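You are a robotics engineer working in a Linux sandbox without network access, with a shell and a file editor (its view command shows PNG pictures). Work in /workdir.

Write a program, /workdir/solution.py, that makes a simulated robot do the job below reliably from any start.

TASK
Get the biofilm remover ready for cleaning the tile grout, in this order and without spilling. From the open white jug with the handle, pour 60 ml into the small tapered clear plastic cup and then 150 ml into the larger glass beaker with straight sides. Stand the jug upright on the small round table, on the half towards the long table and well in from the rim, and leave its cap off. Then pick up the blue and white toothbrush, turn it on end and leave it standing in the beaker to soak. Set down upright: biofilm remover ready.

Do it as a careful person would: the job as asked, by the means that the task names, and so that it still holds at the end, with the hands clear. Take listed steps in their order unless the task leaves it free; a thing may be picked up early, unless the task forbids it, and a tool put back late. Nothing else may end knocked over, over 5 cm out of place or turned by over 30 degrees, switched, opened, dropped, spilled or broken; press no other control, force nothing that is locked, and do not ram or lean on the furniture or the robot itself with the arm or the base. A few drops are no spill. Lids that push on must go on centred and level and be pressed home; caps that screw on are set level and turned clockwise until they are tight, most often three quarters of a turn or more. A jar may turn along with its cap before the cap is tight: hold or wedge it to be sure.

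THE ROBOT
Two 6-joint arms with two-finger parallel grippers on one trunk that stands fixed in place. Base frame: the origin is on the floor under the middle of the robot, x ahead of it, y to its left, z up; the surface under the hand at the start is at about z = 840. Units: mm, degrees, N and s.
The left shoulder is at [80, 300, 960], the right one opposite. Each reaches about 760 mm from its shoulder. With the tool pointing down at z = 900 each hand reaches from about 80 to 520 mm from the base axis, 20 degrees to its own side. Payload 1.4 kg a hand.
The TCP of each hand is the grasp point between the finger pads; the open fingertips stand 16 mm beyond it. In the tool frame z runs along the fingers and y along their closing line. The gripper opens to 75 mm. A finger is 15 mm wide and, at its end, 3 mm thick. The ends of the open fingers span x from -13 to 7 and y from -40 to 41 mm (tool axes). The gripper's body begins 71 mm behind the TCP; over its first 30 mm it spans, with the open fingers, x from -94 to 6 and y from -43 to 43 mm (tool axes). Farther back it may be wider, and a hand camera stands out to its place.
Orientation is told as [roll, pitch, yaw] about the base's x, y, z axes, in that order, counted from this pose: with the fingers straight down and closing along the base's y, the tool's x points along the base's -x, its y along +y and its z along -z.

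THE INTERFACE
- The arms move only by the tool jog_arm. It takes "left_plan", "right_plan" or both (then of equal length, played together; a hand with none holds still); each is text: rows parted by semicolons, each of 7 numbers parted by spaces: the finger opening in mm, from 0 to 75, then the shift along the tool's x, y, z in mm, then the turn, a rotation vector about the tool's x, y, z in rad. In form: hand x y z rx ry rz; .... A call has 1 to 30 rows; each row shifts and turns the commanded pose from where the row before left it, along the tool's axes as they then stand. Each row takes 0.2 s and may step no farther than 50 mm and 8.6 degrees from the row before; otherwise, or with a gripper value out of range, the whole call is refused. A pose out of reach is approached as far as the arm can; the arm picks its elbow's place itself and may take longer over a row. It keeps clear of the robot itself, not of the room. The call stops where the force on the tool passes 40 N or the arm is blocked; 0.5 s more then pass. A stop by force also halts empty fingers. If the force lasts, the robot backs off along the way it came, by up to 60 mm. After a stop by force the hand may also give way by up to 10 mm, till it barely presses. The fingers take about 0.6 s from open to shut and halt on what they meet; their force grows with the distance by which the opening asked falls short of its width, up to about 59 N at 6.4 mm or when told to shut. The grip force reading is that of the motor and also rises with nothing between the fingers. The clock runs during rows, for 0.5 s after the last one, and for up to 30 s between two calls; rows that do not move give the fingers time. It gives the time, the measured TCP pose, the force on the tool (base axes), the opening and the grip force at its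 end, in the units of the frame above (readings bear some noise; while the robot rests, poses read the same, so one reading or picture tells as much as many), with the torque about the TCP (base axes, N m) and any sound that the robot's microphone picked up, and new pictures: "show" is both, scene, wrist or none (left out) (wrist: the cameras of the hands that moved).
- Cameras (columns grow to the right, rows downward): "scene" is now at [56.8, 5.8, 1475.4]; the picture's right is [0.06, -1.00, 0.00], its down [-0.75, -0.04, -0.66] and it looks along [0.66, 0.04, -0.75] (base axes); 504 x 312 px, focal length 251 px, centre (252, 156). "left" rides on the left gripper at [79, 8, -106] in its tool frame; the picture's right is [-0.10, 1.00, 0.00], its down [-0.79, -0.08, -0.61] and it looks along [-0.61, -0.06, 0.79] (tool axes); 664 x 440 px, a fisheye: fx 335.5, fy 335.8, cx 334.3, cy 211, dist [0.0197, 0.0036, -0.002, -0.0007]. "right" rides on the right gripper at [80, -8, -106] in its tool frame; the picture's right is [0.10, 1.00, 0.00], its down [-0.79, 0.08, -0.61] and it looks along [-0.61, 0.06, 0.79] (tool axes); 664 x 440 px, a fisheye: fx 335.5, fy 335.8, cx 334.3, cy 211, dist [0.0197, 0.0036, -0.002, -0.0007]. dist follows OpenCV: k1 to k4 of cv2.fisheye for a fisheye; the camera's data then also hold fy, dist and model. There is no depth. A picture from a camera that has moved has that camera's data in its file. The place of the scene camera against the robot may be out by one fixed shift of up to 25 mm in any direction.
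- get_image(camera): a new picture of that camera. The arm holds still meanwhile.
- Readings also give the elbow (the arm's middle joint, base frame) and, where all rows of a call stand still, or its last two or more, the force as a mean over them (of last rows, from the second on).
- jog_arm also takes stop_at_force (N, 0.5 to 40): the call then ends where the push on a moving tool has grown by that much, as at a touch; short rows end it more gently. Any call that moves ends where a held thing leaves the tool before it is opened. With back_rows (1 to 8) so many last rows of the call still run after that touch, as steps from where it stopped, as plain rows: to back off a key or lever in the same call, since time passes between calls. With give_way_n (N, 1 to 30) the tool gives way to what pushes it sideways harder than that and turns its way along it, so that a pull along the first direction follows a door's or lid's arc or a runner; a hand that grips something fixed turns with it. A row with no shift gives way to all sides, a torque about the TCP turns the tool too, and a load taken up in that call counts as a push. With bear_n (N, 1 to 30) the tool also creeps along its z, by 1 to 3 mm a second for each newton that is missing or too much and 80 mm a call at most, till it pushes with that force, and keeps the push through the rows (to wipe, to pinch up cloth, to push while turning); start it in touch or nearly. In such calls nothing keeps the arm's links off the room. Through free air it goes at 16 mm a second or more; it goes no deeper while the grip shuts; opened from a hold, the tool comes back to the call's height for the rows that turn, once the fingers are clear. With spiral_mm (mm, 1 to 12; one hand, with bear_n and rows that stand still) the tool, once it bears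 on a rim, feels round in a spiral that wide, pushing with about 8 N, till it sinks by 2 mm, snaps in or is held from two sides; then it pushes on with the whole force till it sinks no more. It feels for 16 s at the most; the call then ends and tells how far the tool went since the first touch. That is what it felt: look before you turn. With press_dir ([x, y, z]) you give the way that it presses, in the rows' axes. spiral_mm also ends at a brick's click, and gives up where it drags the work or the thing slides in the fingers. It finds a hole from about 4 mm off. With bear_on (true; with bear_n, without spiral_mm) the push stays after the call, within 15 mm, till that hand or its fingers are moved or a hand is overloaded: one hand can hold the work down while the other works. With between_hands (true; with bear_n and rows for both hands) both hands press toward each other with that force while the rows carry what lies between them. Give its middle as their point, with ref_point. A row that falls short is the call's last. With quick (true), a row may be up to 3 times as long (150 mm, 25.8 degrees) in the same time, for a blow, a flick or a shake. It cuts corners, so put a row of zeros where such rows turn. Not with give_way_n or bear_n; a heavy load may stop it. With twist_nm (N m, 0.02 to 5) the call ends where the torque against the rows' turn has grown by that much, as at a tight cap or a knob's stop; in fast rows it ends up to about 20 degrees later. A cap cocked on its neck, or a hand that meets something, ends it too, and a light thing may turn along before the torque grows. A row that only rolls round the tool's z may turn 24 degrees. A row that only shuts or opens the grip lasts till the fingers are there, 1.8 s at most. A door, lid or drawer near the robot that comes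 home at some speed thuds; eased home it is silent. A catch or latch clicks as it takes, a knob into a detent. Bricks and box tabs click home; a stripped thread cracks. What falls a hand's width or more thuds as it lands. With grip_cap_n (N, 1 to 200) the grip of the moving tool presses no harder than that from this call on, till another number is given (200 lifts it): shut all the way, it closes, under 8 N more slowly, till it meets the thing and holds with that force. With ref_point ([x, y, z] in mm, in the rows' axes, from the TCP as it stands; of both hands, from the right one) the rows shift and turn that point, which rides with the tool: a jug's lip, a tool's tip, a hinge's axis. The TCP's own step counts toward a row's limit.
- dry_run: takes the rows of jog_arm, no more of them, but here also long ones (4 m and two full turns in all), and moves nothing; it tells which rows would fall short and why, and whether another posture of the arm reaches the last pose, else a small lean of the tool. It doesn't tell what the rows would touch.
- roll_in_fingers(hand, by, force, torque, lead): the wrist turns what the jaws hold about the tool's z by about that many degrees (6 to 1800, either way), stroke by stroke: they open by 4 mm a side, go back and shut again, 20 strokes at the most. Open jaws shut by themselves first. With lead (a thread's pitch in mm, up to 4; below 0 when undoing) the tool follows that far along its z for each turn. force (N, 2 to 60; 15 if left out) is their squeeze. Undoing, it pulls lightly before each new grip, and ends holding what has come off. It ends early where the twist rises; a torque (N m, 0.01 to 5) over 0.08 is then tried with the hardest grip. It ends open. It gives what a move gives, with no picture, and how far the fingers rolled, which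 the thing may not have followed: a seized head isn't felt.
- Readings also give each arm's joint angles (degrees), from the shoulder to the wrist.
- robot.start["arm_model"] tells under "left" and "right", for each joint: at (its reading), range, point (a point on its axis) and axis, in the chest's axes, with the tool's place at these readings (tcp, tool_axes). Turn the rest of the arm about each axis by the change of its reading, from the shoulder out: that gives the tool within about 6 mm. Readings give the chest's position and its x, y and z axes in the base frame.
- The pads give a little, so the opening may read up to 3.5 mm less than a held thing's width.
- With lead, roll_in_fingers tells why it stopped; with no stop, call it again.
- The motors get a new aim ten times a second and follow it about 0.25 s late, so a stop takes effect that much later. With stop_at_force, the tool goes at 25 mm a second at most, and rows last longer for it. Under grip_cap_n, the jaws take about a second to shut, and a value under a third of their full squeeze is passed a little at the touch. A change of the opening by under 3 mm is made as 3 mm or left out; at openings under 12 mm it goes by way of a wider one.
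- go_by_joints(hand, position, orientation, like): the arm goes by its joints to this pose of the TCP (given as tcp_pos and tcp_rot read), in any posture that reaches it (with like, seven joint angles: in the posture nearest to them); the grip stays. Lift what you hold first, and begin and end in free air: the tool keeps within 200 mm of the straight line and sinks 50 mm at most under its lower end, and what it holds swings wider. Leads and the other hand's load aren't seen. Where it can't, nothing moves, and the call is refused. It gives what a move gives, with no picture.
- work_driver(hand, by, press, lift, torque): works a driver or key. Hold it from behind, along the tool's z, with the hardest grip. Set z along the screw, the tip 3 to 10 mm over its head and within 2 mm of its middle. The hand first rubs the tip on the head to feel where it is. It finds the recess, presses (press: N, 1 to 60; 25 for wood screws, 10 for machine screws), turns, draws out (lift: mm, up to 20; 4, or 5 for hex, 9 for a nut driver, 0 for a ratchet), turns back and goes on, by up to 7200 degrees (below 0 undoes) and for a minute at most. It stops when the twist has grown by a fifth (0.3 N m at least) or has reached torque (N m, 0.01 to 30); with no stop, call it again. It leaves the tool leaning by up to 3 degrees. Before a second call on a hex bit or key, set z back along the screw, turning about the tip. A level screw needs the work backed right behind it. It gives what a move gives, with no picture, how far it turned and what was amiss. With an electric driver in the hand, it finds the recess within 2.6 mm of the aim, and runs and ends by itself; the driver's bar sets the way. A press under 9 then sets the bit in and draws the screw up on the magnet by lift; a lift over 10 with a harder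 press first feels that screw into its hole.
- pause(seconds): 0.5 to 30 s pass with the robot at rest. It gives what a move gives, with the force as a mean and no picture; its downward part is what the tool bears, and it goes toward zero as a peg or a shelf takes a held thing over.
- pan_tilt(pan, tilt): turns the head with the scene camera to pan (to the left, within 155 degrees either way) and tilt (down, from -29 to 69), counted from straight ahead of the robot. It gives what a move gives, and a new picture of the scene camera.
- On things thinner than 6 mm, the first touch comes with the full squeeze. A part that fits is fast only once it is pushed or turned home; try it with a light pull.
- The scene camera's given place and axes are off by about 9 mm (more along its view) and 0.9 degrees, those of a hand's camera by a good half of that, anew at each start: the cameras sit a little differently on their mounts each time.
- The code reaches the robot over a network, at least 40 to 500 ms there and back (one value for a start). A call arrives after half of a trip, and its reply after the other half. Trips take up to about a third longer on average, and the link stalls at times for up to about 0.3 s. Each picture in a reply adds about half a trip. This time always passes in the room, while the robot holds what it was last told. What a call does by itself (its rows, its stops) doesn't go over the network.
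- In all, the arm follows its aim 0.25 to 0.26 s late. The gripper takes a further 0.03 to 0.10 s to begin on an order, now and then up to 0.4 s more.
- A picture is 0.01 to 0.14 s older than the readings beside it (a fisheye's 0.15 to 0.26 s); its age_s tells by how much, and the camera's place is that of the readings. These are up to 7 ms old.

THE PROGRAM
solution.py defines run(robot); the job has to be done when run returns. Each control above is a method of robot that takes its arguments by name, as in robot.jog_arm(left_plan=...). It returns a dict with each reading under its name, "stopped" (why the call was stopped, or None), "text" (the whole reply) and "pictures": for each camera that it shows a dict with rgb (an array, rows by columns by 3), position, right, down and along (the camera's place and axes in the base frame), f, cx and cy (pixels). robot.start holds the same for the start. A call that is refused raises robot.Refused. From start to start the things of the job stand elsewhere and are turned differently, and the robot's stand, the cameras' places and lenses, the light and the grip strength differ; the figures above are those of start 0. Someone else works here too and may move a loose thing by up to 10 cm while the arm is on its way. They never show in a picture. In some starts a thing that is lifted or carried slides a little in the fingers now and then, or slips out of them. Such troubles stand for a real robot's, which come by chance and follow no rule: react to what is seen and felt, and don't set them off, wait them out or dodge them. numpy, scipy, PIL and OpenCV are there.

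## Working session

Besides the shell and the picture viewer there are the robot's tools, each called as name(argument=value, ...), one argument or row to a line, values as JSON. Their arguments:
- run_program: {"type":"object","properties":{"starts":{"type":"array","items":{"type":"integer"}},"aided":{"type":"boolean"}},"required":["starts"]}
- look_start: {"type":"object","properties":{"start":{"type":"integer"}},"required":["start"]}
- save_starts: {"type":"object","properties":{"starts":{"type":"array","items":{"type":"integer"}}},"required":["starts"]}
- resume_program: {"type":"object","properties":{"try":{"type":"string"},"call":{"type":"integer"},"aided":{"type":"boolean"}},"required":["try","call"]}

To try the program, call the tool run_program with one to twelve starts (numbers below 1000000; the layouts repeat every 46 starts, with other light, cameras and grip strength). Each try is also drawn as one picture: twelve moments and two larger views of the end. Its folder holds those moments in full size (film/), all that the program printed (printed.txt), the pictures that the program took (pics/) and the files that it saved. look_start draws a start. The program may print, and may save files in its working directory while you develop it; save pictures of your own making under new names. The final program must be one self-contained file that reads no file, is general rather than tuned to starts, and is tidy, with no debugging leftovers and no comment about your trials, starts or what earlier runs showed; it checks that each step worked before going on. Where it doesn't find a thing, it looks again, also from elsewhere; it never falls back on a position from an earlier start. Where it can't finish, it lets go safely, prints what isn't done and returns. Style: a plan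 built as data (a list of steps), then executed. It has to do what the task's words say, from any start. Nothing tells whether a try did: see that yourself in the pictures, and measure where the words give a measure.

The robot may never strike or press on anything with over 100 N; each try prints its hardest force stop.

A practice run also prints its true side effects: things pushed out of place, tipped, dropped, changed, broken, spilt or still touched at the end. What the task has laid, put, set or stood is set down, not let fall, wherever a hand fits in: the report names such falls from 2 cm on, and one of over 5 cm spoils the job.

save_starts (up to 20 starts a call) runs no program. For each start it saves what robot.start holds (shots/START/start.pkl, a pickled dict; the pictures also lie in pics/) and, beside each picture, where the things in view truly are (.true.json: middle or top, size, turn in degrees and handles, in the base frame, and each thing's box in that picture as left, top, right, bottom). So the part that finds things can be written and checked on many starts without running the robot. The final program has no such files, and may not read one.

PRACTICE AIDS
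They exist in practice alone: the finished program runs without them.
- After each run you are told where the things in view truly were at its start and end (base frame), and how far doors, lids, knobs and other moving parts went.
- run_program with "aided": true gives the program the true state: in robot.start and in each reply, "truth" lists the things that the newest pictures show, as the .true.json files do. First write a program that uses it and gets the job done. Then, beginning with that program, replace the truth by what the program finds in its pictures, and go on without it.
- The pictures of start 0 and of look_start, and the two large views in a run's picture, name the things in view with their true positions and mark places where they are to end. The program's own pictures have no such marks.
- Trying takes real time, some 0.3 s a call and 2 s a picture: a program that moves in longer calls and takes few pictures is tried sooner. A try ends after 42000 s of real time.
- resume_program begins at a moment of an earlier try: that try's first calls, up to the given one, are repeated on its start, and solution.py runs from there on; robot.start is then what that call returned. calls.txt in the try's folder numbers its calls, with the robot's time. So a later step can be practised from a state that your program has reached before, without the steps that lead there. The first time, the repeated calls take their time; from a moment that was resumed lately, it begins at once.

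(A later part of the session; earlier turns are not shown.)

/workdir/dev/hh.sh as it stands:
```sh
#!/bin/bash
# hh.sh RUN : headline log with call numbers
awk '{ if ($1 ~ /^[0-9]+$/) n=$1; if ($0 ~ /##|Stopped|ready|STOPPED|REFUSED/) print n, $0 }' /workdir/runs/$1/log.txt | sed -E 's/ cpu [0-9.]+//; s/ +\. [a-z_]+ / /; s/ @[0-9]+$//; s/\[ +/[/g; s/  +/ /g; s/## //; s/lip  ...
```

run_program(
  starts=[1,6,34,44,16],
  aided=true,
)

```text
start 1: the program ran to its end; ended at 298 s after 231 calls; force stops 0; side effects: none; picture: runs/027_start1/film.png
truly, at the start (base frame, mm): biofilm remover jug middle [541.0, -148.0, 938.0], turned 18.0 degrees; dosing cup middle [681.0, -30.0, 874.0], turned -126.0 degrees; lab beaker middle [621.0, 32.0, 887.0], turned 135.0 degrees; round table end top [730.0, -158.0, 840.0], turned 135.0 degrees; toothbrush middle [516.0, -49.0, 848.0], turned -135.0 degrees; jug cap middle [594.0, -297.0, 851.0], turned 135.0 degrees; stirring rod middle [665.0, 396.0, 843.0], turned 143.0 degrees; measuring jug middle [403.0, 615.0, 912.0], turned 155.0 degrees; pail handle middle [756.0, -271.0, 912.0], turned to -0.0 degrees (shut 0.0, open 251.0); meter hood middle [625.0, 639.0, 904.0], turned to -0.0 degrees (shut 0.0, open 105.0); tablet pail middle [823.0, -204.0, 930.0], turned 135.0 degrees
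truly, at the end (base frame, mm): biofilm remover jug middle [633.0, -116.0, 938.0], turned 156.0 degrees; dosing cup middle [681.0, -30.0, 874.0], turned -126.0 degrees; lab beaker middle [621.0, 31.0, 887.0], turned 134.0 degrees; round table end top [730.0, -158.0, 840.0], turned 135.0 degrees; toothbrush middle [638.0, 41.0, 931.0], turned -147.0 degrees; measuring jug middle [403.0, 615.0, 912.0], turned 155.0 degrees; stirring rod middle [665.0, 396.0, 843.0], turned 143.0 degrees; jug cap middle [594.0, -297.0, 851.0], turned 135.0 degrees; meter hood middle [625.0, 639.0, 904.0], turned to -0.0 degrees (shut 0.0, open 105.0)
truly, parts that move: pail handle turns from 0 (shut) to 251 (open) degrees: -0 at the start, -0 to 13.3 on the way, -0 at the end; meter hood turns from 0 (shut) to 105 (open) degrees: -0 at the start, -0 to -0 on the way, -0 at the end

start 6: the program ran to its end; ended at 1196 s after 517 calls; force stops 0; side effects: toothbrush on the floor; picture: runs/027_start6/film.png
truly, at the start (base frame, mm): biofilm remover jug middle [695.0, -138.0, 938.0], turned -141.0 degrees; dosing cup middle [785.0, -49.0, 874.0], turned 57.0 degrees; lab beaker middle [656.0, -4.0, 887.0], turned 135.0 degrees; round table end top [766.0, -193.0, 840.0], turned 135.0 degrees; toothbrush middle [552.0, -85.0, 848.0], turned -135.0 degrees; jug cap middle [629.0, -332.0, 851.0], turned 135.0 degrees; measuring jug middle [438.0, 580.0, 912.0], turned 155.0 degrees; stirring rod middle [700.0, 361.0, 843.0], turned 143.0 degrees; pail handle middle [792.0, -307.0, 912.0], turned to -0.0 degrees (shut 0.0, open 251.0); meter hood middle [660.0, 603.0, 904.0], turned to -0.0 degrees (shut 0.0, open 105.0)
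truly, at the end (base frame, mm): biofilm remover jug middle [670.0, -157.0, 938.0], turned -165.0 degrees; dosing cup middle [785.0, -49.0, 874.0], turned 57.0 degrees; lab beaker middle [656.0, -4.0, 887.0], turned 135.0 degrees; round table end top [766.0, -193.0, 840.0], turned 135.0 degrees; toothbrush middle [324.0, -241.0, 8.0], turned 79.0 degrees; stirring rod middle [700.0, 361.0, 843.0], turned 143.0 degrees; meter hood middle [660.0, 603.0, 904.0], turned to -0.0 degrees (shut 0.0, open 105.0)
truly, parts that move: pail handle turns from 0 (shut) to 251 (open) degrees: -0 at the start, -0 to 13.3 on the way, -0 at the end; meter hood turns from 0 (shut) to 105 (open) degrees: -0 at the start, -0 to -0 on the way, -0 at the end

start 34: the program ran to its end; ended at 337 s after 219 calls; force stops 0; side effects: none; picture: runs/027_start34/film.png
truly, at the start (base frame, mm): biofilm remover jug middle [551.0, -155.0, 938.0], turned 102.0 degrees; dosing cup middle [758.0, 20.0, 874.0], turned -107.0 degrees; lab beaker middle [621.0, 32.0, 887.0], turned 135.0 degrees; round table end top [730.0, -158.0, 840.0], turned 135.0 degrees; toothbrush middle [589.0, -49.0, 848.0], turned -36.0 degrees; jug cap middle [594.0, -297.0, 851.0], turned 135.0 degrees; stirring rod middle [665.0, 396.0, 843.0], turned 143.0 degrees; measuring jug middle [403.0, 615.0, 912.0], turned 155.0 degrees; pail handle middle [756.0, -271.0, 912.0], turned to -0.0 degrees (shut 0.0, open 251.0); meter hood middle [625.0, 639.0, 904.0], turned to -0.0 degrees (shut 0.0, open 105.0); tablet pail middle [823.0, -204.0, 930.0], turned 135.0 degrees
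truly, at the end (base frame, mm): biofilm remover jug middle [699.0, -57.0, 938.0], turned 172.0 degrees; dosing cup middle [758.0, 20.0, 874.0], turned -107.0 degrees; lab beaker middle [622.0, 28.0, 887.0], turned 133.0 degrees; round table end top [730.0, -158.0, 840.0], turned 135.0 degrees; toothbrush middle [635.0, 45.0, 931.0], turned -125.0 degrees; measuring jug middle [403.0, 615.0, 912.0], turned 155.0 degrees; stirring rod middle [665.0, 396.0, 843.0], turned 143.0 degrees; meter hood middle [625.0, 639.0, 904.0], turned to -0.0 degrees (shut 0.0, open 105.0); jug cap middle [594.0, -297.0, 851.0], turned 135.0 degrees
truly, parts that move: pail handle turns from 0 (shut) to 251 (open) degrees: -0 at the start, -0 to 32.9 on the way, -0 at the end; meter hood turns from 0 (shut) to 105 (open) degrees: -0 at the start, -0 to -0 on the way, -0 at the end

start 44: the program ran to its end; ended at 654 s after 367 calls; force stops 0; side effects: none; picture: runs/027_start44/film.png
truly, at the start (base frame, mm): biofilm remover jug middle [595.0, -148.0, 938.0], turned 18.0 degrees; dosing cup middle [740.0, 20.0, 874.0], turned -112.0 degrees; lab beaker middle [621.0, 32.0, 887.0], turned 135.0 degrees; round table end top [730.0, -158.0, 840.0], turned 135.0 degrees; toothbrush middle [516.0, -49.0, 848.0], turned -135.0 degrees; jug cap middle [594.0, -297.0, 851.0], turned 135.0 degrees; stirring rod middle [665.0, 396.0, 843.0], turned 143.0 degrees; measuring jug middle [403.0, 615.0, 912.0], turned 155.0 degrees; pail handle middle [756.0, -271.0, 912.0], turned to -0.0 degrees (shut 0.0, open 251.0); meter hood middle [625.0, 639.0, 904.0], turned to -0.0 degrees (shut 0.0, open 105.0); tablet pail middle [823.0, -204.0, 930.0], turned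 135.0 degrees
truly, at the end (base frame, mm): biofilm remover jug middle [631.0, -148.0, 938.0], turned -146.0 degrees; dosing cup middle [740.0, 20.0, 874.0], turned -112.0 degrees; lab beaker middle [621.0, 31.0, 887.0], turned 135.0 degrees; round table end top [730.0, -158.0, 840.0], turned 135.0 degrees; toothbrush middle [516.0, -49.0, 848.0], turned -135.0 degrees; measuring jug middle [403.0, 615.0, 912.0], turned 155.0 degrees; stirring rod middle [665.0, 396.0, 843.0], turned 143.0 degrees; meter hood middle [625.0, 639.0, 904.0], turned to -0.0 degrees (shut 0.0, open 105.0); jug cap middle [594.0, -297.0, 851.0], turned 135.0 degrees
truly, parts that move: pail handle turns from 0 (shut) to 251 (open) degrees: -0 at the start, -0 to 6 on the way, -0 at the end; meter hood turns from 0 (shut) to 105 (open) degrees: -0 at the start, -0 to -0 on the way, -0 at the end

start 16: the program ran to its end; ended at 334 s after 226 calls; force stops 0; side effects: none; picture: runs/027_start16/film.png
truly, at the start (base frame, mm): biofilm remover jug middle [610.0, -250.0, 938.0], turned 40.0 degrees; dosing cup middle [692.0, -120.0, 874.0], turned -140.0 degrees; lab beaker middle [621.0, -39.0, 887.0], turned 135.0 degrees; toothbrush middle [544.0, -166.0, 848.0], turned 49.0 degrees; jug cap middle [594.0, -368.0, 851.0], turned 135.0 degrees; measuring jug middle [403.0, 544.0, 912.0], turned 155.0 degrees; stirring rod middle [665.0, 325.0, 843.0], turned 143.0 degrees; meter hood middle [625.0, 568.0, 904.0], turned to -0.0 degrees (shut 0.0, open 105.0); pail handle middle [756.0, -342.0, 912.0], turned to -0.0 degrees (shut 0.0, open 251.0); turbidity meter middle [658.0, 601.0, 858.0], turned 135.0 degrees; tablet pail middle [823.0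, -275.0, 930.0], turned 135.0 degrees; pail lid middle [823.0, -275.0, 1015.0], turned 135.0 degrees
truly, at the end (base frame, mm): biofilm remover jug middle [625.0, -204.0, 938.0], turned -123.0 degrees; dosing cup middle [692.0, -120.0, 874.0], turned -141.0 degrees; lab beaker middle [621.0, -39.0, 887.0], turned 135.0 degrees; round table end top [730.0, -228.0, 840.0], turned 135.0 degrees; toothbrush middle [635.0, -24.0, 931.0], turned -138.0 degrees; measuring jug middle [403.0, 544.0, 912.0], turned 155.0 degrees; meter hood middle [625.0, 568.0, 904.0], turned to -0.0 degrees (shut 0.0, open 105.0); jug cap middle [594.0, -368.0, 851.0], turned 135.0 degrees; stirring rod middle [665.0, 325.0, 843.0], turned 143.0 degrees
truly, parts that move: meter hood turns from 0 (shut) to 105 (open) degrees: -0 at the start, -0 to -0 on the way, -0 at the end; pail handle turns from 0 (shut) to 251 (open) degrees: -0 at the start, -0 to 14.2 on the way, -0 at the end
```

```bash
cd /workdir; for s in 1 16; do echo "=== $s"; dev/hh.sh 027_start$s 120; done
```

```text
=== 1
 survey ()
10 take_jug ()
49 pour ('cup', 60.0)
52 WATCH cup az 120 dist 269 high 158
52 PLAN cup side 75 heading 15 lip z 94 onset 71.0 grip [-11.7 1.9 109.2]
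65 LIP cup at [6. -13.8 173. ] err [-5.4 7.6 3.2] tilt 44.7 true 44.8 turn err [-0. -2.9 1.1]
68 LIP cup at [4.7 -3.4 174.3] err [-5.7 7.7 3.3] tilt 44.2 true 44.1 turn err [-0.2 -1.7 1.8]
71 LIP cup at [3.5 -6.7 123.5] err [-6.3 8.9 -0.1] tilt 62.7 true 60.9 turn err [-1.8 -0.4 1.5]
77 TIP 66.7 got 66.1 true 64.2 lip [-4.1 -5.8 112.8]
78 READ t 123.79 tilt 66.1 best 0 (1.13) poured 0.0 [0 0] stream 0.0 onset 70.9 k 1.14
79 TIP 70.1 got 70.5 true 69.1 lip [-5.8 -4.3 97.8]
80 READ t 125.08 tilt 70.5 best 0 (1.15) poured 0.0 [0 0] stream 0.0 onset 71.8 k 1.12
81 TIP 73.9 got 73.8 true 72.2 lip [-8.4 -7.4 95.1]
82 READ t 126.30 tilt 73.8 best 3 (0.80) poured 2.2 [1 5] stream 6.7 onset 71.0 k 1.10
83 READ t 126.69 tilt 73.8 best 4 (0.56) poured 4.0 [2 7] stream 5.3 onset 71.2 k 1.07
84 TIP 75.5 got 75.8 true 74.2 lip [-8. -5.6 94.2]
85 READ t 127.79 tilt 75.8 best 3 (0.96) poured 12.1 [6 16] stream 13.6 onset 71.4 k 1.03
86 READ t 128.18 tilt 75.8 best 3 (0.99) poured 14.9 [7 20] stream 11.0 onset 71.6 k 1.00
87 READ t 128.52 tilt 75.8 best 3 (0.90) poured 8.0 [4 19] stream 5.7 onset 72.6 k 0.96
88 TIP 77.4 got 77.8 true 76.1 lip [-7.7 -5.4 93.6]
89 READ t 129.40 tilt 77.8 best 51 (0.99) poured 37.2 [13 49] stream 23.7 onset 71.8 k 1.12
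90 TIP 67.8 got 67.7 true 66.1 lip [0.1 -6.9 111. ]
91 READ t 131.36 tilt 67.7 best 65 (0.89) poured 64.4 [57 70] stream 0.0 onset 71.4 k 1.20
92 READ t 132.05 tilt 67.7 best 65 (0.88) poured 64.7 [61 68] stream 0.0 onset 71.4 k 1.20
93 READ t 132.70 tilt 67.7 best 65 (0.89) poured 64.7 [62 68] stream 0.0 onset 71.3 k 1.18
103 pour ('beaker', 150.0)
106 WATCH beaker az 105 dist 224 high 140
106 PLAN beaker side 85 heading -2 lip z 121 onset 76.7 grip [-11.5 2.2 106.7]
117 LIP beaker at [9.1 2.6 208. ] err [-3.4 -3.4 -1.7] tilt 44.0 true 42.9 turn err [-1.1 0.5 1.6]
120 LIP beaker at [2.2 4.8 193.8] err [0.1 1.1 0. ] tilt 44.1 true 43.1 turn err [-1. 0.8 1.4]
123 LIP beaker at [-0. 3.1 141.4] err [0.5 -2.4 0.8] tilt 67.5 true 66.9 turn err [-0.5 0.9 -0. ]
129 TIP 71.6 got 71.7 true 71.4 lip [4.1 0.3 118.8]
130 READ t 163.90 tilt 71.7 best 0 (1.09) poured 0.0 [0 0] stream 0.0 onset 76.9 k 1.14
131 TIP 75.7 got 76.0 true 75.0 lip [4.4 -0.2 119.9]
132 READ t 165.19 tilt 76.0 best 3 (0.83) poured 1.8 [0 5] stream 5.8 onset 73.4 k 1.19
133 TIP 78.7 got 78.9 true 78.2 lip [5.3 0.5 120.6]
134 READ t 166.48 tilt 78.9 best 10 (0.61) poured 10.4 [5 18] stream 17.8 onset 74.0 k 1.11
135 READ t 166.86 tilt 78.9 best 3 (0.83) poured 10.7 [3 21] stream 11.3 onset 74.7 k 1.05
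136 TIP 81.1 got 81.8 true 81.1 lip [3.4 1.2 120.5]
137 READ t 168.00 tilt 81.8 best 62 (0.99) poured 52.0 [30 64] stream 39.8 onset 74.0 k 1.25
138 READ t 168.36 tilt 81.8 best 69 (0.92) poured 68.9 [60 77] stream 35.5 onset 73.8 k 1.29
139 READ t 168.74 tilt 81.8 best 60 (0.59) poured 70.9 [58 87] stream 27.7 onset 74.0 k 1.21
140 READ t 169.09 tilt 81.8 best 63 (1.08) poured 69.6 [63 80] stream 22.7 onset 74.3 k 1.16
141 TIP 83.0 got 84.3 true 84.0 lip [3.3 2.2 114.7]
142 READ t 169.90 tilt 84.3 best 113 (0.91) poured 105.2 [92 117] stream 41.5 onset 74.2 k 1.22
143 TIP 74.3 got 74.7 true 74.1 lip [4.9 1.7 118.9]
144 READ t 172.05 tilt 74.7 best 132 (0.47) poured 133.8 [128 144] stream 0.0 onset 74.3 k 1.22
145 READ t 172.75 tilt 74.7 best 129 (0.49) poured 131.4 [127 136] stream 0.0 onset 74.3 k 1.23
146 READ t 173.40 tilt 74.7 best 129 (0.48) poured 130.6 [127 134] stream 0.0 onset 74.3 k 1.25
147 TIP 78.7 got 77.5 true 77.1 lip [5.6 0.1 127.4]
148 READ t 174.28 tilt 77.5 best 129 (0.49) poured 130.2 [127 133] stream 0.0 onset 74.3 k 1.25
149 TIP 81.5 got 80.9 true 80.3 lip [3.3 0.5 124.9]
150 READ t 175.57 tilt 80.9 best 137 (0.44) poured 132.7 [129 136] stream 2.8 onset 74.3 k 1.18
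151 TIP 81.8 got 81.9 true 81.1 lip [4.6 0.3 123.5]
152 READ t 176.87 tilt 81.9 best 141 (0.46) poured 138.9 [135 143] stream 7.1 onset 74.1 k 1.10
153 READ t 177.27 tilt 81.9 best 142 (0.53) poured 141.6 [138 145] stream 6.6 onset 74.1 k 1.11
154 TIP 71.9 got 72.5 true 72.3 lip [6. 3.7 113.9]
155 READ t 179.23 tilt 72.5 best 146 (0.56) poured 146.8 [143 150] stream 0.0 onset 74.2 k 1.16
156 READ t 179.93 tilt 72.5 best 146 (0.55) poured 146.7 [143 150] stream 0.0 onset 74.3 k 1.16
157 READ t 180.59 tilt 72.5 best 146 (0.55) poured 146.3 [143 149] stream 0.0 onset 74.4 k 1.18
167 stand_jug ()
184 take_brush ()
210 soak_brush ()
213 WATCH beaker az 110 dist 240 high 166
229 park ()
231 Biofilm remover ready: about 65 ml in the cup, 146 ml in the beaker.
231 END
=== 16
 survey ()
10 take_jug ()
36 pour ('cup', 60.0)
39 WATCH cup az 106 dist 342 high 109
39 PLAN cup side 75 heading 11 lip z 94 onset 71.0 grip [-8.7 2.4 111.6]
54 LIP cup at [1.5 -7.7 172.8] err [-1.8 0.2 1.1] tilt 44.0 true 44.1 turn err [-0.1 -0.8 0.1]
57 LIP cup at [2.1 -6.4 169.6] err [-1.2 -0.9 1.4] tilt 44.9 true 45.1 turn err [0.1 -0.8 -0.3]
60 LIP cup at [-1.9 9.6 124.4] err [-1.2 -4.1 0.7] tilt 61.0 true 61.2 turn err [0.2 0.4 -1.9]
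66 TIP 65.0 got 64.9 true 65.1 lip [7.1 -0.6 112.3]
67 READ t 126.34 tilt 64.9 best 0 (1.18) poured 0.0 [0 0] stream 0.0 onset 70.9 k 1.14
68 TIP 68.9 got 68.8 true 69.1 lip [8.5 0.7 100.3]
69 READ t 127.92 tilt 68.8 best 0 (1.19) poured 0.0 [0 0] stream 0.0 onset 71.2 k 1.13
70 TIP 72.7 got 73.0 true 73.2 lip [8.8 0.8 88.5]
71 READ t 129.53 tilt 73.0 best 58 (1.19) poured 14.9 [3 25] stream 32.0 onset 67.4 k 1.34
72 TIP 63.0 got 62.8 true 63.1 lip [3.6 -7. 127. ]
73 READ t 132.38 tilt 62.8 best 27 (0.90) poured 27.8 [22 50] stream 0.0 onset 68.7 k 1.19
74 READ t 133.31 tilt 62.8 best 26 (0.87) poured 26.6 [23 30] stream 0.0 onset 68.8 k 1.18
75 READ t 134.23 tilt 62.8 best 26 (0.89) poured 26.6 [24 29] stream 0.0 onset 68.8 k 1.18
76 TIP 66.8 got 66.9 true 67.1 lip [3.2 -4. 121.3]
77 READ t 135.63 tilt 66.9 best 26 (0.90) poured 26.5 [24 29] stream 0.0 onset 68.8 k 1.18
78 TIP 70.9 got 70.7 true 71.0 lip [3.7 -3.3 97.5]
79 READ t 137.22 tilt 70.7 best 28 (0.98) poured 26.9 [25 29] stream 0.9 onset 68.8 k 1.18
80 TIP 73.4 got 73.2 true 73.0 lip [2.4 -3.2 96.7]
81 READ t 138.84 tilt 73.2 best 29 (0.71) poured 30.1 [28 33] stream 10.6 onset 69.0 k 1.25
82 READ t 139.46 tilt 73.2 best 32 (0.80) poured 35.0 [33 38] stream 9.1 onset 69.1 k 1.28
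83 READ t 140.10 tilt 73.2 best 34 (0.74) poured 38.6 [36 42] stream 7.7 onset 69.2 k 1.29
84 READ t 140.74 tilt 73.2 best 37 (0.78) poured 41.8 [38 46] stream 6.6 onset 69.2 k 1.27
85 READ t 141.36 tilt 73.2 best 37 (0.78) poured 43.5 [40 48] stream 5.7 onset 69.3 k 1.27
86 READ t 141.99 tilt 73.2 best 38 (0.80) poured 44.2 [40 50] stream 4.9 onset 69.4 k 1.27
87 READ t 142.63 tilt 73.2 best 40 (0.94) poured 45.0 [41 50] stream 4.3 onset 69.5 k 1.27
88 READ t 143.27 tilt 73.2 best 41 (0.91) poured 45.0 [42 49] stream 3.8 onset 69.6 k 1.28
89 READ t 143.93 tilt 73.2 best 41 (0.97) poured 46.1 [43 50] stream 3.4 onset 69.8 k 1.31
90 READ t 144.56 tilt 73.2 best 43 (1.07) poured 47.1 [44 50] stream 3.1 onset 69.9 k 1.36
91 READ t 145.16 tilt 73.2 best 45 (1.12) poured 47.9 [45 52] stream 2.8 onset 70.0 k 1.39
92 READ t 145.80 tilt 73.2 best 45 (1.04) poured 48.6 [46 52] stream 2.6 onset 70.0 k 1.39
93 TIP 74.1 got 74.3 true 75.0 lip [2.8 -3.4 96.2]
94 TIP 64.3 got 64.3 true 65.1 lip [9.2 -2.5 116.3]
95 READ t 148.36 tilt 64.3 best 60 (1.02) poured 59.3 [55 62] stream 0.0 onset 70.0 k 1.39
96 READ t 149.30 tilt 64.3 best 60 (1.04) poured 59.4 [56 62] stream 0.0 onset 70.0 k 1.34
97 READ t 150.22 tilt 64.3 best 58 (0.99) poured 58.8 [56 62] stream 0.0 onset 70.0 k 1.32
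107 pour ('beaker', 150.0)
110 WATCH beaker az 105 dist 232 high 99
110 PLAN beaker side 85 heading 5 lip z 121 onset 76.7 grip [-8.8 3. 118.5]
123 LIP beaker at [0.1 4.3 197.4] err [4.8 -9.7 3.2] tilt 45.9 true 46.0 turn err [0.1 -0.1 -0.6]
126 LIP beaker at [-4.4 11.7 188. ] err [3. -7. 2.7] tilt 44.3 true 44.1 turn err [-0.2 -0.8 0.1]
129 LIP beaker at [-3.1 7.6 140.2] err [3.2 -7.4 3.2] tilt 65.8 true 67.0 turn err [1.2 -2. 0.3]
135 TIP 70.0 got 70.1 true 71.1 lip [9.1 3.3 118.9]
136 READ t 191.63 tilt 70.1 best 0 (1.09) poured 0.0 [0 0] stream 0.0 onset 75.9 k 1.14
137 TIP 74.1 got 74.2 true 75.1 lip [8.9 2. 120.3]
138 READ t 193.24 tilt 74.2 best 0 (1.09) poured 0.0 [0 0] stream 0.0 onset 76.3 k 1.13
139 TIP 78.2 got 78.5 true 79.0 lip [7.6 2.2 120.3]
140 READ t 194.81 tilt 78.5 best 130 (0.94) poured 4.2 [1 13] stream 15.0 onset 74.3 k 1.17
141 READ t 195.49 tilt 78.5 best 94 (1.21) poured 25.7 [6 81] stream 21.2 onset 73.0 k 1.33
142 TIP 79.5 got 79.5 true 80.0 lip [8.5 2.2 120.9]
143 READ t 196.92 tilt 79.5 best 79 (0.98) poured 80.5 [56 101] stream 28.3 onset 72.1 k 1.43
144 READ t 197.57 tilt 79.5 best 65 (0.70) poured 69.4 [59 97] stream 18.9 onset 72.8 k 1.34
145 TIP 80.9 got 80.9 true 82.0 lip [8.4 1.4 124.4]
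146 READ t 199.01 tilt 80.9 best 99 (0.63) poured 96.6 [89 106] stream 23.6 onset 72.9 k 1.27
147 READ t 199.68 tilt 80.9 best 108 (0.65) poured 108.5 [104 114] stream 18.6 onset 72.9 k 1.28
148 READ t 200.31 tilt 80.9 best 117 (0.58) poured 117.9 [114 122] stream 15.1 onset 72.9 k 1.32
149 READ t 200.99 tilt 80.9 best 125 (0.52) poured 126.3 [123 130] stream 12.4 onset 72.9 k 1.36
150 READ t 201.63 tilt 80.9 best 136 (0.58) poured 134.1 [130 138] stream 10.7 onset 72.9 k 1.32
151 TIP 70.9 got 71.4 true 72.2 lip [11.3 4.5 123.4]
152 READ t 203.76 tilt 71.4 best 142 (0.39) poured 143.0 [139 146] stream 0.0 onset 72.9 k 1.36
153 READ t 204.76 tilt 71.4 best 142 (0.42) poured 142.8 [139 145] stream 0.0 onset 73.1 k 1.38
154 READ t 205.71 tilt 71.4 best 142 (0.40) poured 142.6 [140 145] stream 0.0 onset 73.1 k 1.38
164 stand_jug ()
183 take_brush ()
206 soak_brush ()
209 WATCH beaker az 149 dist 250 high 136
224 park ()
226 Biofilm remover ready: about 59 ml in the cup, 143 ml in the beaker.
226 END
```

```bash
cd /workdir && for s in 34 44; do echo "=== $s"; dev/hh.sh 027_start$s 110 | grep -v "TIP" ; done
```

```text
=== 34
 survey ()
10 take_jug ()
37 pour ('cup', 60.0)
40 WATCH cup az 130 dist 348 high 192
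40 PLAN cup side 90 heading -16 lip z 154 onset 76.3 grip [-15.9 -5.7 127.4]
53 LIP cup at [-19.3 -15.2 167.9] err [-5.4 7.2 2. ] tilt 49.1 true 49.6 turn err [-0.9 -3.8 -0.3]
56 LIP cup at [-20.1 -11.5 160.1] err [-4.2 6.2 2. ] tilt 49.4 true 49.3 turn err [-1.3 -2.9 -0.8]
59 LIP cup at [-20.5 -4.3 133.5] err [-2.5 6.1 2.2] tilt 69.9 true 69.2 turn err [-1.6 -2.8 -1.4]
66 READ t 110.27 tilt 77.0 best 2 (0.68) poured 1.6 [0 4] stream 6.3 onset 74.3 k 1.14
67 READ t 110.79 tilt 77.0 best 4 (0.54) poured 3.7 [1 7] stream 4.5 onset 74.6 k 1.10
69 READ t 112.26 tilt 80.9 best 35 (1.11) poured 27.9 [18 36] stream 36.4 onset 74.2 k 1.28
71 READ t 114.41 tilt 72.9 best 51 (0.47) poured 51.8 [47 61] stream 0.0 onset 74.2 k 1.20
72 READ t 115.21 tilt 72.9 best 51 (0.52) poured 51.2 [49 54] stream 0.0 onset 74.2 k 1.19
73 READ t 116.03 tilt 72.9 best 51 (0.51) poured 51.2 [49 53] stream 0.0 onset 74.1 k 1.18
75 READ t 117.39 tilt 78.0 best 55 (0.60) poured 53.2 [51 55] stream 3.7 onset 74.0 k 1.16
76 READ t 117.88 tilt 78.0 best 57 (0.49) poured 55.4 [54 57] stream 3.6 onset 73.9 k 1.10
78 READ t 120.12 tilt 68.8 best 60 (0.52) poured 59.3 [57 62] stream 0.0 onset 73.9 k 1.09
79 READ t 120.95 tilt 68.8 best 60 (0.51) poured 59.4 [57 61] stream 0.0 onset 73.9 k 1.09
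80 READ t 121.73 tilt 68.8 best 58 (0.59) poured 59.1 [57 61] stream 0.0 onset 74.0 k 1.15
82 TROUBLE there is no way back from the pour
82 TROUBLE there is no way back from the pour
98 pour ('beaker', 150.0)
116 WATCH beaker az 110 dist 215 high 116
116 PLAN beaker side 90 heading 19 lip z 121 onset 78.4 grip [-11.6 -4.2 112.3]
129 LIP beaker at [14. 0.7 189.1] err [-4.4 5.2 19.2] tilt 45.4 true 44.1 turn err [-0.2 -4. 0.1]
132 LIP beaker at [2.8 -4.6 167.2] err [-1.7 2.7 3.4] tilt 44.6 true 42.9 turn err [-1.1 -2.3 -0.3]
135 LIP beaker at [0.9 0.3 154.8] err [-2.1 4.4 1.6] tilt 66.0 true 65.2 turn err [-0.2 -1.9 -0.3]
142 READ t 227.96 tilt 70.2 best 0 (1.09) poured 0.0 [0 0] stream 0.0 onset 76.7 k 1.14
144 READ t 229.36 tilt 74.4 best 0 (1.09) poured 0.0 [0 0] stream 0.0 onset 77.0 k 1.13
146 READ t 230.96 tilt 78.9 best 5 (0.54) poured 3.6 [1 9] stream 12.1 onset 75.2 k 1.15
147 READ t 231.51 tilt 78.9 best 3 (0.98) poured 5.8 [2 13] stream 6.6 onset 75.9 k 1.09
149 READ t 232.88 tilt 82.0 best 48 (0.99) poured 38.9 [19 51] stream 33.8 onset 74.9 k 1.21
150 READ t 233.41 tilt 82.0 best 45 (0.85) poured 46.6 [37 59] stream 25.2 onset 75.1 k 1.15
152 READ t 234.66 tilt 83.1 best 75 (0.68) poured 75.7 [69 83] stream 25.5 onset 75.0 k 1.14
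153 READ t 235.21 tilt 83.1 best 75 (0.60) poured 82.3 [75 92] stream 20.1 onset 75.1 k 1.12
154 READ t 235.76 tilt 83.1 best 89 (0.60) poured 89.7 [85 95] stream 16.9 onset 75.1 k 1.12
156 READ t 236.98 tilt 84.1 best 115 (0.57) poured 112.4 [108 117] stream 19.7 onset 75.2 k 1.10
157 READ t 237.54 tilt 84.1 best 125 (0.77) poured 123.5 [119 128] stream 16.9 onset 75.2 k 1.10
159 READ t 240.25 tilt 74.1 best 142 (0.39) poured 143.3 [139 148] stream 0.0 onset 75.3 k 1.14
160 READ t 241.10 tilt 74.1 best 142 (0.39) poured 142.8 [139 146] stream 0.0 onset 75.4 k 1.15
161 READ t 241.95 tilt 74.1 best 142 (0.40) poured 142.6 [139 146] stream 0.0 onset 75.4 k 1.15
171 stand_jug ()
188 take_brush ()
199 soak_brush ()
202 WATCH beaker az 154 dist 271 high 167
217 park ()
219 Biofilm remover ready: about 59 ml in the cup, 143 ml in the beaker.
219 END
=== 44
 survey ()
10 take_jug ()
77 pour ('cup', 60.0)
80 WATCH cup az 123 dist 315 high 170
80 PLAN cup side 75 heading -2 lip z 133 onset 71.0 grip [-15.9 2. 133.3]
93 LIP cup at [11.9 -4.4 185.7] err [-1.1 -0.1 -0.6] tilt 45.9 true 46.7 turn err [0.6 -0.9 1. ]
96 LIP cup at [1.6 3. 157.7] err [-0.2 0.1 0.8] tilt 45.7 true 46.2 turn err [0.6 0.2 -0.1]
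99 LIP cup at [0.7 0.5 159.5] err [-1.2 0.2 0.8] tilt 60.4 true 60.9 turn err [0.4 -0.4 0.3]
106 READ t 180.01 tilt 65.2 best 0 (1.16) poured 0.0 [0 0] stream 0.0 onset 70.9 k 1.14
108 READ t 181.71 tilt 69.6 best 2 (0.74) poured 1.0 [0 3] stream 4.7 onset 67.4 k 1.18
110 READ t 183.21 tilt 71.0 best 3 (0.89) poured 3.8 [1 10] stream 6.0 onset 68.3 k 1.10
112 READ t 184.71 tilt 73.3 best 28 (1.01) poured 24.6 [15 32] stream 22.6 onset 67.8 k 1.20
113 READ t 185.19 tilt 73.3 best 25 (0.69) poured 25.8 [22 35] stream 16.5 onset 68.1 k 1.10
114 READ t 185.65 tilt 73.3 best 31 (0.61) poured 31.9 [29 35] stream 14.1 onset 68.2 k 1.07
115 READ t 186.08 tilt 73.3 best 31 (0.75) poured 35.4 [32 39] stream 12.0 onset 68.3 k 1.06
116 READ t 186.55 tilt 73.3 best 37 (0.65) poured 38.5 [35 42] stream 10.3 onset 68.4 k 1.04
117 READ t 187.01 tilt 73.3 best 38 (0.63) poured 40.3 [38 44] stream 9.2 onset 68.5 k 1.04
118 READ t 187.43 tilt 73.3 best 41 (0.75) poured 42.9 [41 46] stream 8.3 onset 68.5 k 1.06
119 READ t 187.89 tilt 73.3 best 44 (0.59) poured 45.4 [43 47] stream 7.4 onset 68.5 k 1.07
120 READ t 188.33 tilt 73.3 best 43 (0.59) poured 47.2 [45 50] stream 6.8 onset 68.5 k 1.08
121 READ t 188.79 tilt 73.3 best 45 (0.78) poured 49.1 [47 52] stream 6.2 onset 68.7 k 1.10
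122 READ t 189.25 tilt 73.3 best 51 (0.67) poured 51.3 [49 54] stream 5.7 onset 68.7 k 1.10
124 READ t 190.54 tilt 62.9 best 57 (0.43) poured 53.8 [52 56] stream 0.0 onset 68.7 k 1.09
125 READ t 191.29 tilt 62.9 best 57 (0.41) poured 55.0 [53 57] stream 0.0 onset 68.7 k 1.09
126 READ t 192.07 tilt 62.9 best 57 (0.44) poured 55.7 [54 58] stream 0.0 onset 68.8 k 1.09
128 READ t 193.20 tilt 66.0 best 57 (0.46) poured 55.9 [54 58] stream 0.0 onset 68.8 k 1.10
130 READ t 194.71 tilt 70.1 best 57 (0.43) poured 56.3 [54 58] stream 0.0 onset 68.8 k 1.10
133 READ t 197.92 tilt 63.9 best 65 (0.57) poured 63.2 [61 65] stream 0.0 onset 68.8 k 1.09
134 READ t 198.71 tilt 63.9 best 65 (0.57) poured 63.5 [62 65] stream 0.0 onset 68.8 k 1.08
135 READ t 199.46 tilt 63.9 best 64 (0.58) poured 63.5 [62 65] stream 0.0 onset 68.8 k 1.12
145 pour ('beaker', 150.0)
148 WATCH beaker az 104 dist 215 high 116
148 PLAN beaker side 90 heading 18 lip z 121 onset 78.4 grip [-13.3 0.8 137.8]
159 LIP beaker at [-0.2 -0.2 190.8] err [1.1 1.8 -1.2] tilt 45.1 true 44.2 turn err [-0.8 -0.4 -0.4]
162 LIP beaker at [-1.2 1.3 192.8] err [-0.6 1.5 -0. ] tilt 44.8 true 44.0 turn err [-0.4 -1.5 -0.5]
165 LIP beaker at [-1.5 -1. 134.7] err [-0.7 3. 1.6] tilt 66.5 true 66.1 turn err [0.4 -2.3 -0.9]
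172 READ t 234.40 tilt 70.3 best 0 (1.09) poured 0.0 [0 0] stream 0.0 onset 76.9 k 1.14
174 READ t 235.81 tilt 74.1 best 0 (1.09) poured 0.0 [0 0] stream 0.0 onset 77.0 k 1.14
176 READ t 237.21 tilt 78.4 best 3 (0.88) poured 2.5 [0 6] stream 10.3 onset 75.0 k 1.16
177 READ t 237.77 tilt 78.4 best 3 (0.95) poured 5.6 [2 11] stream 6.6 onset 75.5 k 1.10
179 READ t 238.91 tilt 81.6 best 53 (1.05) poured 33.3 [15 52] stream 37.0 onset 74.6 k 1.25
180 READ t 239.45 tilt 81.6 best 45 (1.09) poured 43.6 [31 58] stream 26.8 onset 74.8 k 1.19
182 READ t 240.71 tilt 82.8 best 65 (0.82) poured 67.3 [59 77] stream 26.2 onset 75.0 k 1.14
183 READ t 241.26 tilt 82.8 best 69 (0.62) poured 73.2 [67 83] stream 20.4 onset 75.0 k 1.10
185 READ t 242.50 tilt 84.1 best 113 (0.88) poured 107.4 [95 115] stream 25.6 onset 75.1 k 1.13
186 READ t 243.06 tilt 84.1 best 110 (0.53) poured 112.2 [106 123] stream 20.5 onset 75.1 k 1.12
187 READ t 243.59 tilt 84.1 best 118 (0.59) poured 119.8 [116 125] stream 17.4 onset 75.1 k 1.11
188 READ t 244.13 tilt 84.1 best 123 (0.54) poured 126.6 [123 131] stream 14.8 onset 75.1 k 1.12
190 READ t 246.20 tilt 74.4 best 148 (0.39) poured 142.9 [137 148] stream 0.0 onset 75.1 k 1.05
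191 READ t 247.04 tilt 74.4 best 148 (0.27) poured 145.8 [141 149] stream 0.0 onset 75.1 k 1.03
192 READ t 247.87 tilt 74.4 best 148 (0.33) poured 146.4 [143 150] stream 0.0 onset 75.1 k 1.04
202 stand_jug ()
217 take_brush ()
223 TROUBLE the toothbrush is out of reach
254 TROUBLE the toothbrush is out of reach
365 TROUBLE the toothbrush could not be picked up
365 Stopped: the toothbrush could not be picked up. Not done: pick up the toothbrush; stand the toothbrush in 
367 END
```

```bash
cd /workdir && dev/hh.sh 027_start6 110 | grep -v "TIP"
```

```text
 survey ()
10 take_jug ()
25 pour ('cup', 60.0)
28 WATCH cup az 129 dist 337 high 156
28 PLAN cup side 75 heading -5 lip z 118 onset 71.0 grip [-18.3 -5.7 135.3]
35 LIP cup at [3.4 2.6 187.8] err [0.2 3.5 6.3] tilt 45.0 true 45.0 turn err [-0.9 -2.1 0.7]
38 LIP cup at [1.1 -1.8 158.1] err [-0.6 1.6 0.8] tilt 44.6 true 44.3 turn err [-0.4 -0.1 1.1]
41 LIP cup at [1.7 -0.9 144.3] err [0.3 0.5 2.3] tilt 59.7 true 60.0 turn err [-0. -1. 0.5]
48 READ t 83.02 tilt 63.8 best 0 (1.20) poured 0.0 [0 0] stream 0.0 onset 70.9 k 1.14
50 READ t 84.71 tilt 67.9 best 0 (1.20) poured 0.0 [0 0] stream 0.0 onset 71.1 k 1.14
52 READ t 86.21 tilt 72.2 best 8 (0.74) poured 6.0 [1 10] stream 18.9 onset 67.8 k 1.22
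53 READ t 86.73 tilt 72.2 best 15 (1.13) poured 15.4 [8 22] stream 16.5 onset 67.7 k 1.22
54 READ t 87.24 tilt 72.2 best 10 (0.99) poured 12.3 [7 22] stream 8.4 onset 68.8 k 1.15
56 READ t 88.52 tilt 73.4 best 20 (0.67) poured 20.2 [17 25] stream 12.0 onset 69.1 k 1.11
57 READ t 89.03 tilt 73.4 best 21 (0.65) poured 22.9 [20 27] stream 9.7 onset 69.2 k 1.08
58 READ t 89.52 tilt 73.4 best 25 (0.91) poured 26.3 [24 30] stream 8.6 onset 69.3 k 1.07
59 READ t 90.01 tilt 73.4 best 29 (1.04) poured 30.0 [27 33] stream 7.7 onset 69.3 k 1.07
60 READ t 90.50 tilt 73.4 best 24 (0.90) poured 32.0 [28 36] stream 6.8 onset 69.4 k 1.05
61 READ t 91.00 tilt 73.4 best 31 (1.07) poured 34.1 [30 38] stream 6.1 onset 69.4 k 1.05
62 READ t 91.51 tilt 73.4 best 33 (0.78) poured 34.6 [32 38] stream 5.4 onset 69.6 k 1.08
63 READ t 92.00 tilt 73.4 best 44 (0.77) poured 40.3 [36 44] stream 5.3 onset 69.4 k 1.06
64 READ t 92.49 tilt 73.4 best 32 (0.85) poured 39.3 [35 45] stream 4.7 onset 69.6 k 1.09
65 READ t 92.98 tilt 73.4 best 45 (0.82) poured 43.6 [39 47] stream 4.5 onset 69.6 k 1.08
66 READ t 93.46 tilt 73.4 best 41 (1.01) poured 44.2 [40 47] stream 4.1 onset 69.7 k 1.11
67 READ t 93.96 tilt 73.4 best 46 (0.92) poured 46.4 [43 49] stream 3.9 onset 69.7 k 1.12
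68 READ t 94.42 tilt 73.4 best 46 (0.77) poured 47.8 [45 50] stream 3.6 onset 69.8 k 1.15
69 READ t 94.92 tilt 73.4 best 45 (0.71) poured 47.6 [45 50] stream 3.3 onset 69.9 k 1.20
70 READ t 95.40 tilt 73.4 best 52 (0.99) poured 49.9 [48 53] stream 3.2 onset 69.9 k 1.15
71 READ t 95.91 tilt 73.4 best 47 (0.82) poured 50.6 [48 54] stream 2.9 onset 69.9 k 1.20
72 READ t 96.38 tilt 73.4 best 52 (0.89) poured 51.9 [50 55] stream 2.7 onset 69.9 k 1.21
73 READ t 96.87 tilt 73.4 best 51 (0.83) poured 52.4 [50 55] stream 2.5 onset 70.0 k 1.24
74 READ t 97.37 tilt 73.4 best 51 (0.76) poured 53.0 [51 55] stream 2.4 onset 70.0 k 1.25
75 READ t 97.83 tilt 73.4 best 51 (0.70) poured 53.5 [52 56] stream 2.2 onset 70.1 k 1.28
76 READ t 98.32 tilt 73.4 best 57 (0.98) poured 54.9 [53 57] stream 2.2 onset 70.0 k 1.23
77 READ t 98.82 tilt 73.4 best 56 (0.84) poured 55.9 [54 58] stream 2.1 onset 70.0 k 1.21
78 READ t 99.31 tilt 73.4 best 57 (0.93) poured 56.8 [55 59] stream 2.0 onset 70.0 k 1.21
80 READ t 98.97 tilt 63.2 best 59 (0.76) poured 57.3 [55 59] stream 0.0 onset 69.9 k 1.16
81 READ t 99.77 tilt 63.2 best 59 (0.76) poured 57.6 [56 59] stream 0.0 onset 69.9 k 1.15
82 READ t 100.52 tilt 63.2 best 59 (0.75) poured 57.8 [56 60] stream 0.0 onset 69.9 k 1.12
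92 pour ('beaker', 150.0)
95 WATCH beaker az 114 dist 212 high 117
95 PLAN beaker side 90 heading 24 lip z 121 onset 78.4 grip [-18.3 -5.8 135.9]
106 LIP beaker at [-3.8 5.8 202.7] err [4.8 -6.3 -1.7] tilt 44.8 true 45.0 turn err [0.8 -1.2 -0.6]
109 LIP beaker at [-5.8 11. 191. ] err [1.1 -3.7 -2.6] tilt 45.3 true 44.0 turn err [-1.1 -0.8 0.1]
112 LIP beaker at [-1.9 3.1 137.6] err [1. -2.4 2.3] tilt 67.0 true 67.0 turn err [0.5 -1.1 -0.2]
119 READ t 135.81 tilt 71.0 best 0 (1.10) poured 0.0 [0 0] stream 0.0 onset 77.6 k 1.14
121 READ t 137.24 tilt 75.2 best 0 (1.10) poured 0.0 [0 0] stream 0.0 onset 77.8 k 1.13
123 READ t 138.71 tilt 79.2 best 12 (0.62) poured 5.5 [1 14] stream 17.4 onset 74.8 k 1.22
124 READ t 139.23 tilt 79.2 best 7 (0.78) poured 7.9 [3 16] stream 9.2 onset 75.8 k 1.13
126 READ t 140.51 tilt 82.0 best 51 (0.96) poured 43.5 [22 56] stream 36.1 onset 74.7 k 1.26
127 READ t 141.03 tilt 82.0 best 57 (0.87) poured 57.7 [48 67] stream 28.8 onset 74.7 k 1.26
129 READ t 142.31 tilt 83.4 best 94 (0.76) poured 93.2 [86 99] stream 31.6 onset 74.6 k 1.27
130 READ t 142.81 tilt 83.4 best 98 (0.78) poured 102.3 [96 109] stream 25.0 onset 74.6 k 1.25
131 READ t 143.31 tilt 83.4 best 110 (0.58) poured 111.9 [107 117] stream 20.7 onset 74.6 k 1.24
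132 READ t 143.84 tilt 83.4 best 117 (0.55) poured 119.5 [115 124] stream 17.2 onset 74.6 k 1.27
133 READ t 144.34 tilt 83.4 best 122 (0.53) poured 124.7 [121 130] stream 14.6 onset 74.6 k 1.37
134 READ t 144.84 tilt 83.4 best 129 (0.56) poured 131.0 [127 135] stream 12.6 onset 74.7 k 1.40
136 READ t 146.78 tilt 74.7 best 146 (0.37) poured 143.2 [139 147] stream 0.0 onset 74.6 k 1.24
137 READ t 147.62 tilt 74.7 best 148 (0.45) poured 144.3 [141 148] stream 0.0 onset 74.7 k 1.19
138 READ t 148.45 tilt 74.7 best 148 (0.40) poured 144.9 [142 148] stream 0.0 onset 74.8 k 1.18
148 stand_jug ()
163 take_brush ()
176 176 t=201.2 jog_arm right travel/follow/play [450.8, -136.7, 917.4] w 0.0 F [-0.5, 0.3, 0.2] STOPPED stopp
176 DROPPED
292 TROUBLE the toothbrush could not be picked up
405 TROUBLE the toothbrush could not be picked up
515 TROUBLE the toothbrush could not be picked up
515 Stopped: the toothbrush could not be picked up. Not done: pick up the toothbrush; stand the toothbrush in 
517 END
```

```bash
cd /workdir && cat dev/lg.sh; dev/lg.sh 027_start6 163 190 | cut -c1-150; grep -h "STOPPED" runs/027_start6/log.txt | cut -c1-400
```

```text
#!/bin/bash
# lg.sh RUN FROM TO : compact log between call numbers
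awk -v a=$2 -v b=$3 '{ if ($1 ~ /^[0-9]+$/) n=$1; if (n>=a && n<=b) print }' /workdir/runs/$1/log.txt | sed -E 's/ cpu [0-9.]+//; s/ @[0-9]+$//; s/^ +//; s/jog_arm //; s/\/follow\/play//; s/\/play//; s/get_image \{.camera.: .([a-z]+).\}/IMG \1/; s/ F \[[^]]*\]//; s/\[ +/[/g; s/  +/ /g; s/level_by_planks/planks/' | grep -v "^load err" | cut -c1-${4:-150}
163 IMG right see/look_at/look/picture
. register 1.00 2.35 turn [1.2 -1.7 -3.5] shift [-4.3 8.3 -3. ]
. nudge brush 1.21 moved [1.3 3.7] err [-11.1 1.6] -1
. nudge cap 0.63 moved [10.8 -8.1] err [-13.5 0.5] 
. nudge beaker 0.46 moved [1.3 0.6] err [-8.5 4. ] 
. nudge jug 0.87 moved [5.8 -10.4] err [-9.3 0.9] -0
. search jug 0.90 err [-7.3 -0.8] -0
. nudge jug 0.89 moved [2.2 -4.2] err [-8.7 -1.1] -0
. find jug True err [-7.3 -0.8] -0
## take_brush ()
164 t=182.2 right travel [476.5, -109.0, 960.1] w 74.9 
165 IMG right see/look_at/look/picture
. register 0.96 2.25 turn [0.5 -2.1 -3.4] shift [-7.5 6.1 -9.2]
. nudge brush 1.51 moved [1.3 1.7] err [-9.7 -0.2] -1
. nudge cap 0.53 moved [-3.4 5.8] err [-20.5 7.6] 
. nudge beaker 0.43 moved [0.7 0.5] err [-7.6 2.3] 
. nudge cup 0.23 moved [-1.9 -1.9] err [-9.3 -3.3] 
. search brush 1.51 err [-7.9 -1.4] -1
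. nudge brush 1.51 moved [0.7 0.9] err [-8.1 -1.6] -1
. find brush True err [-8.1 -1.6] -1
166 t=185.8 right travel [560.0, -67.2, 910.7] w 37.8 
167 t=186.8 right grasp_brush/settle [565.4, -67.4, 907.0] w 37.8 
168 t=187.7 right grasp_brush/settle [564.7, -67.9, 904.6] w 37.8 
169 IMG right attempt/take_brush/grasp_brush/picture
. search brush 1.08 err [-8.2 -8. ] -0
. nudge brush 1.07 moved [0.1 -6.2] err [-8. -7.7] -0
. find brush True err [-8.2 -8. ] -0
170 t=190.0 right shift [560.9, -72.4, 861.7] w 37.8 
171 t=191.0 right grasp_brush/settle [561.7, -74.4, 868.6] w 37.8 
172 t=191.9 right grasp_brush/settle [563.2, -73.6, 873.2] w 37.8 
173 t=193.4 right shift [563.5, -74.4, 859.0] w 37.8 
174 t=196.1 right grasp_brush/grip [563.1, -74.7, 856.4] w 13.3 
175 t=197.9 right grasp_brush [551.0, -80.6, 892.8] w 13.3 
176 t=201.2 right travel [450.8, -136.7, 917.4] w 0.0 STOPPED stopped in row 6 (right hand): the held thing left the tool; the commanded pose is now t
## DROPPED
177 t=202.9 pause right attempt/let_go/wait [450.8, -136.8, 917.4] w 0.0 
178 t=203.9 left travel [306.5, 364.3, 1039.1] w 74.9 
179 t=207.9 right travel [251.5, -521.4, 1028.4] w 74.9 
180 t=209.1 pan_tilt right _att2/attempt/survey [251.5, -521.5, 1028.5] w 74.9 
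. find_table [715.9 -231.9 840. ] 45 0.86
. search pail 0.72 err [2.6 -7.2] 
. find pail True err [2.6 -7.2] 
. search jug 0.93 err [3.6 -6.6] -1
. find jug True err [3.6 -6.6] -1
. search brush 0.66 err [92. -81.7] -175
. find brush False 
. search cap 0.55 err [-7.9 -4.4] 
. find cap True err [-7.9 -4.4] 
181 t=217.0 left travel [563.1, 58.1, 997.4] w 74.9 
182 IMG left survey/look_at/look/picture
. register 0.71 1.09 turn [0.9 -0.7 -2.6] shift [13.8 12.2 -9.4]
. nudge jug 0.90 moved [-0.8 1.8] err [2.8 -4.8] -1
. nudge cap 0.34 moved [2.4 33.1] err [-5.5 28.7] 
183 t=220.9 left travel [464.4, -41.1, 1029.5] w 74.9 
184 IMG left survey/look_at/look/picture
. register 0.79 1.22 turn [3.3 0.8 -2.6] shift [1.3 13.2 1.7]
. nudge jug 1.06 moved [-0.5 0.2] err [2.6 -5.3] -0
. nudge cap 0.48 moved [-3.8 16. ] err [-11.7 11.6] 
185 t=226.2 left travel [307.1, 365.8, 1034.4] w 74.9 
. search brush 0.53 err [187.5 -267. ] 62
. find brush False 
. search beaker 0.42 err [5.3 -2.3] 
. find beaker True err [5.3 -2.3] 
. search cup 0.36 err [3.8 -6.4] 
. find cup True err [3.8 -6.4] 
186 t=238.4 right travel [540.9, -274.5, 1041.9] w 74.9 
187 IMG right survey/look_at/look/picture
. register 0.98 2.02 turn [0.6 -1.7 -3.6] shift [9.8 0.9 -3.3]
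. nudge cap 0.67 moved [10.3 -6.6] err [0.2 -1.4] 
. nudge beaker 0.54 moved [0.4 1.8] err [5.7 -0.6] 
188 t=243.7 right travel [254.3, -518.3, 1029.8] w 74.9 
. search brush 0.38 err [200.3 -269.1] -104
. find brush True err [200.3 -269.1] -104
189 t=254.3 right travel [461.9, -471.5, 961.3] w 74.9 
190 IMG right see/look_at/look/picture
. register 0.87 1.15 turn [-0.8 -1.1 -4. ] shift [-2.8 4.2 -4.5]
. nudge cap 0.53 moved [-0.2 -3.2] err [-18.3 3.4] 
. nudge brush 0.25 moved [0.1 -1.6] err [200.4 -270.6] -99
. search brush 0.27 err [148. -222.8] -133
. nudge brush 0.25 moved [0.2 -1.6] err [203.9 -267. ] -99
. find brush False 
176 t=201.2 jog_arm right travel/follow/play [450.8, -136.7, 917.4] w 0.0 F [-0.5, 0.3, 0.2] STOPPED stopped in row 6 (right hand): the held thing left the tool; the commanded pose is now the measured one @2535
```

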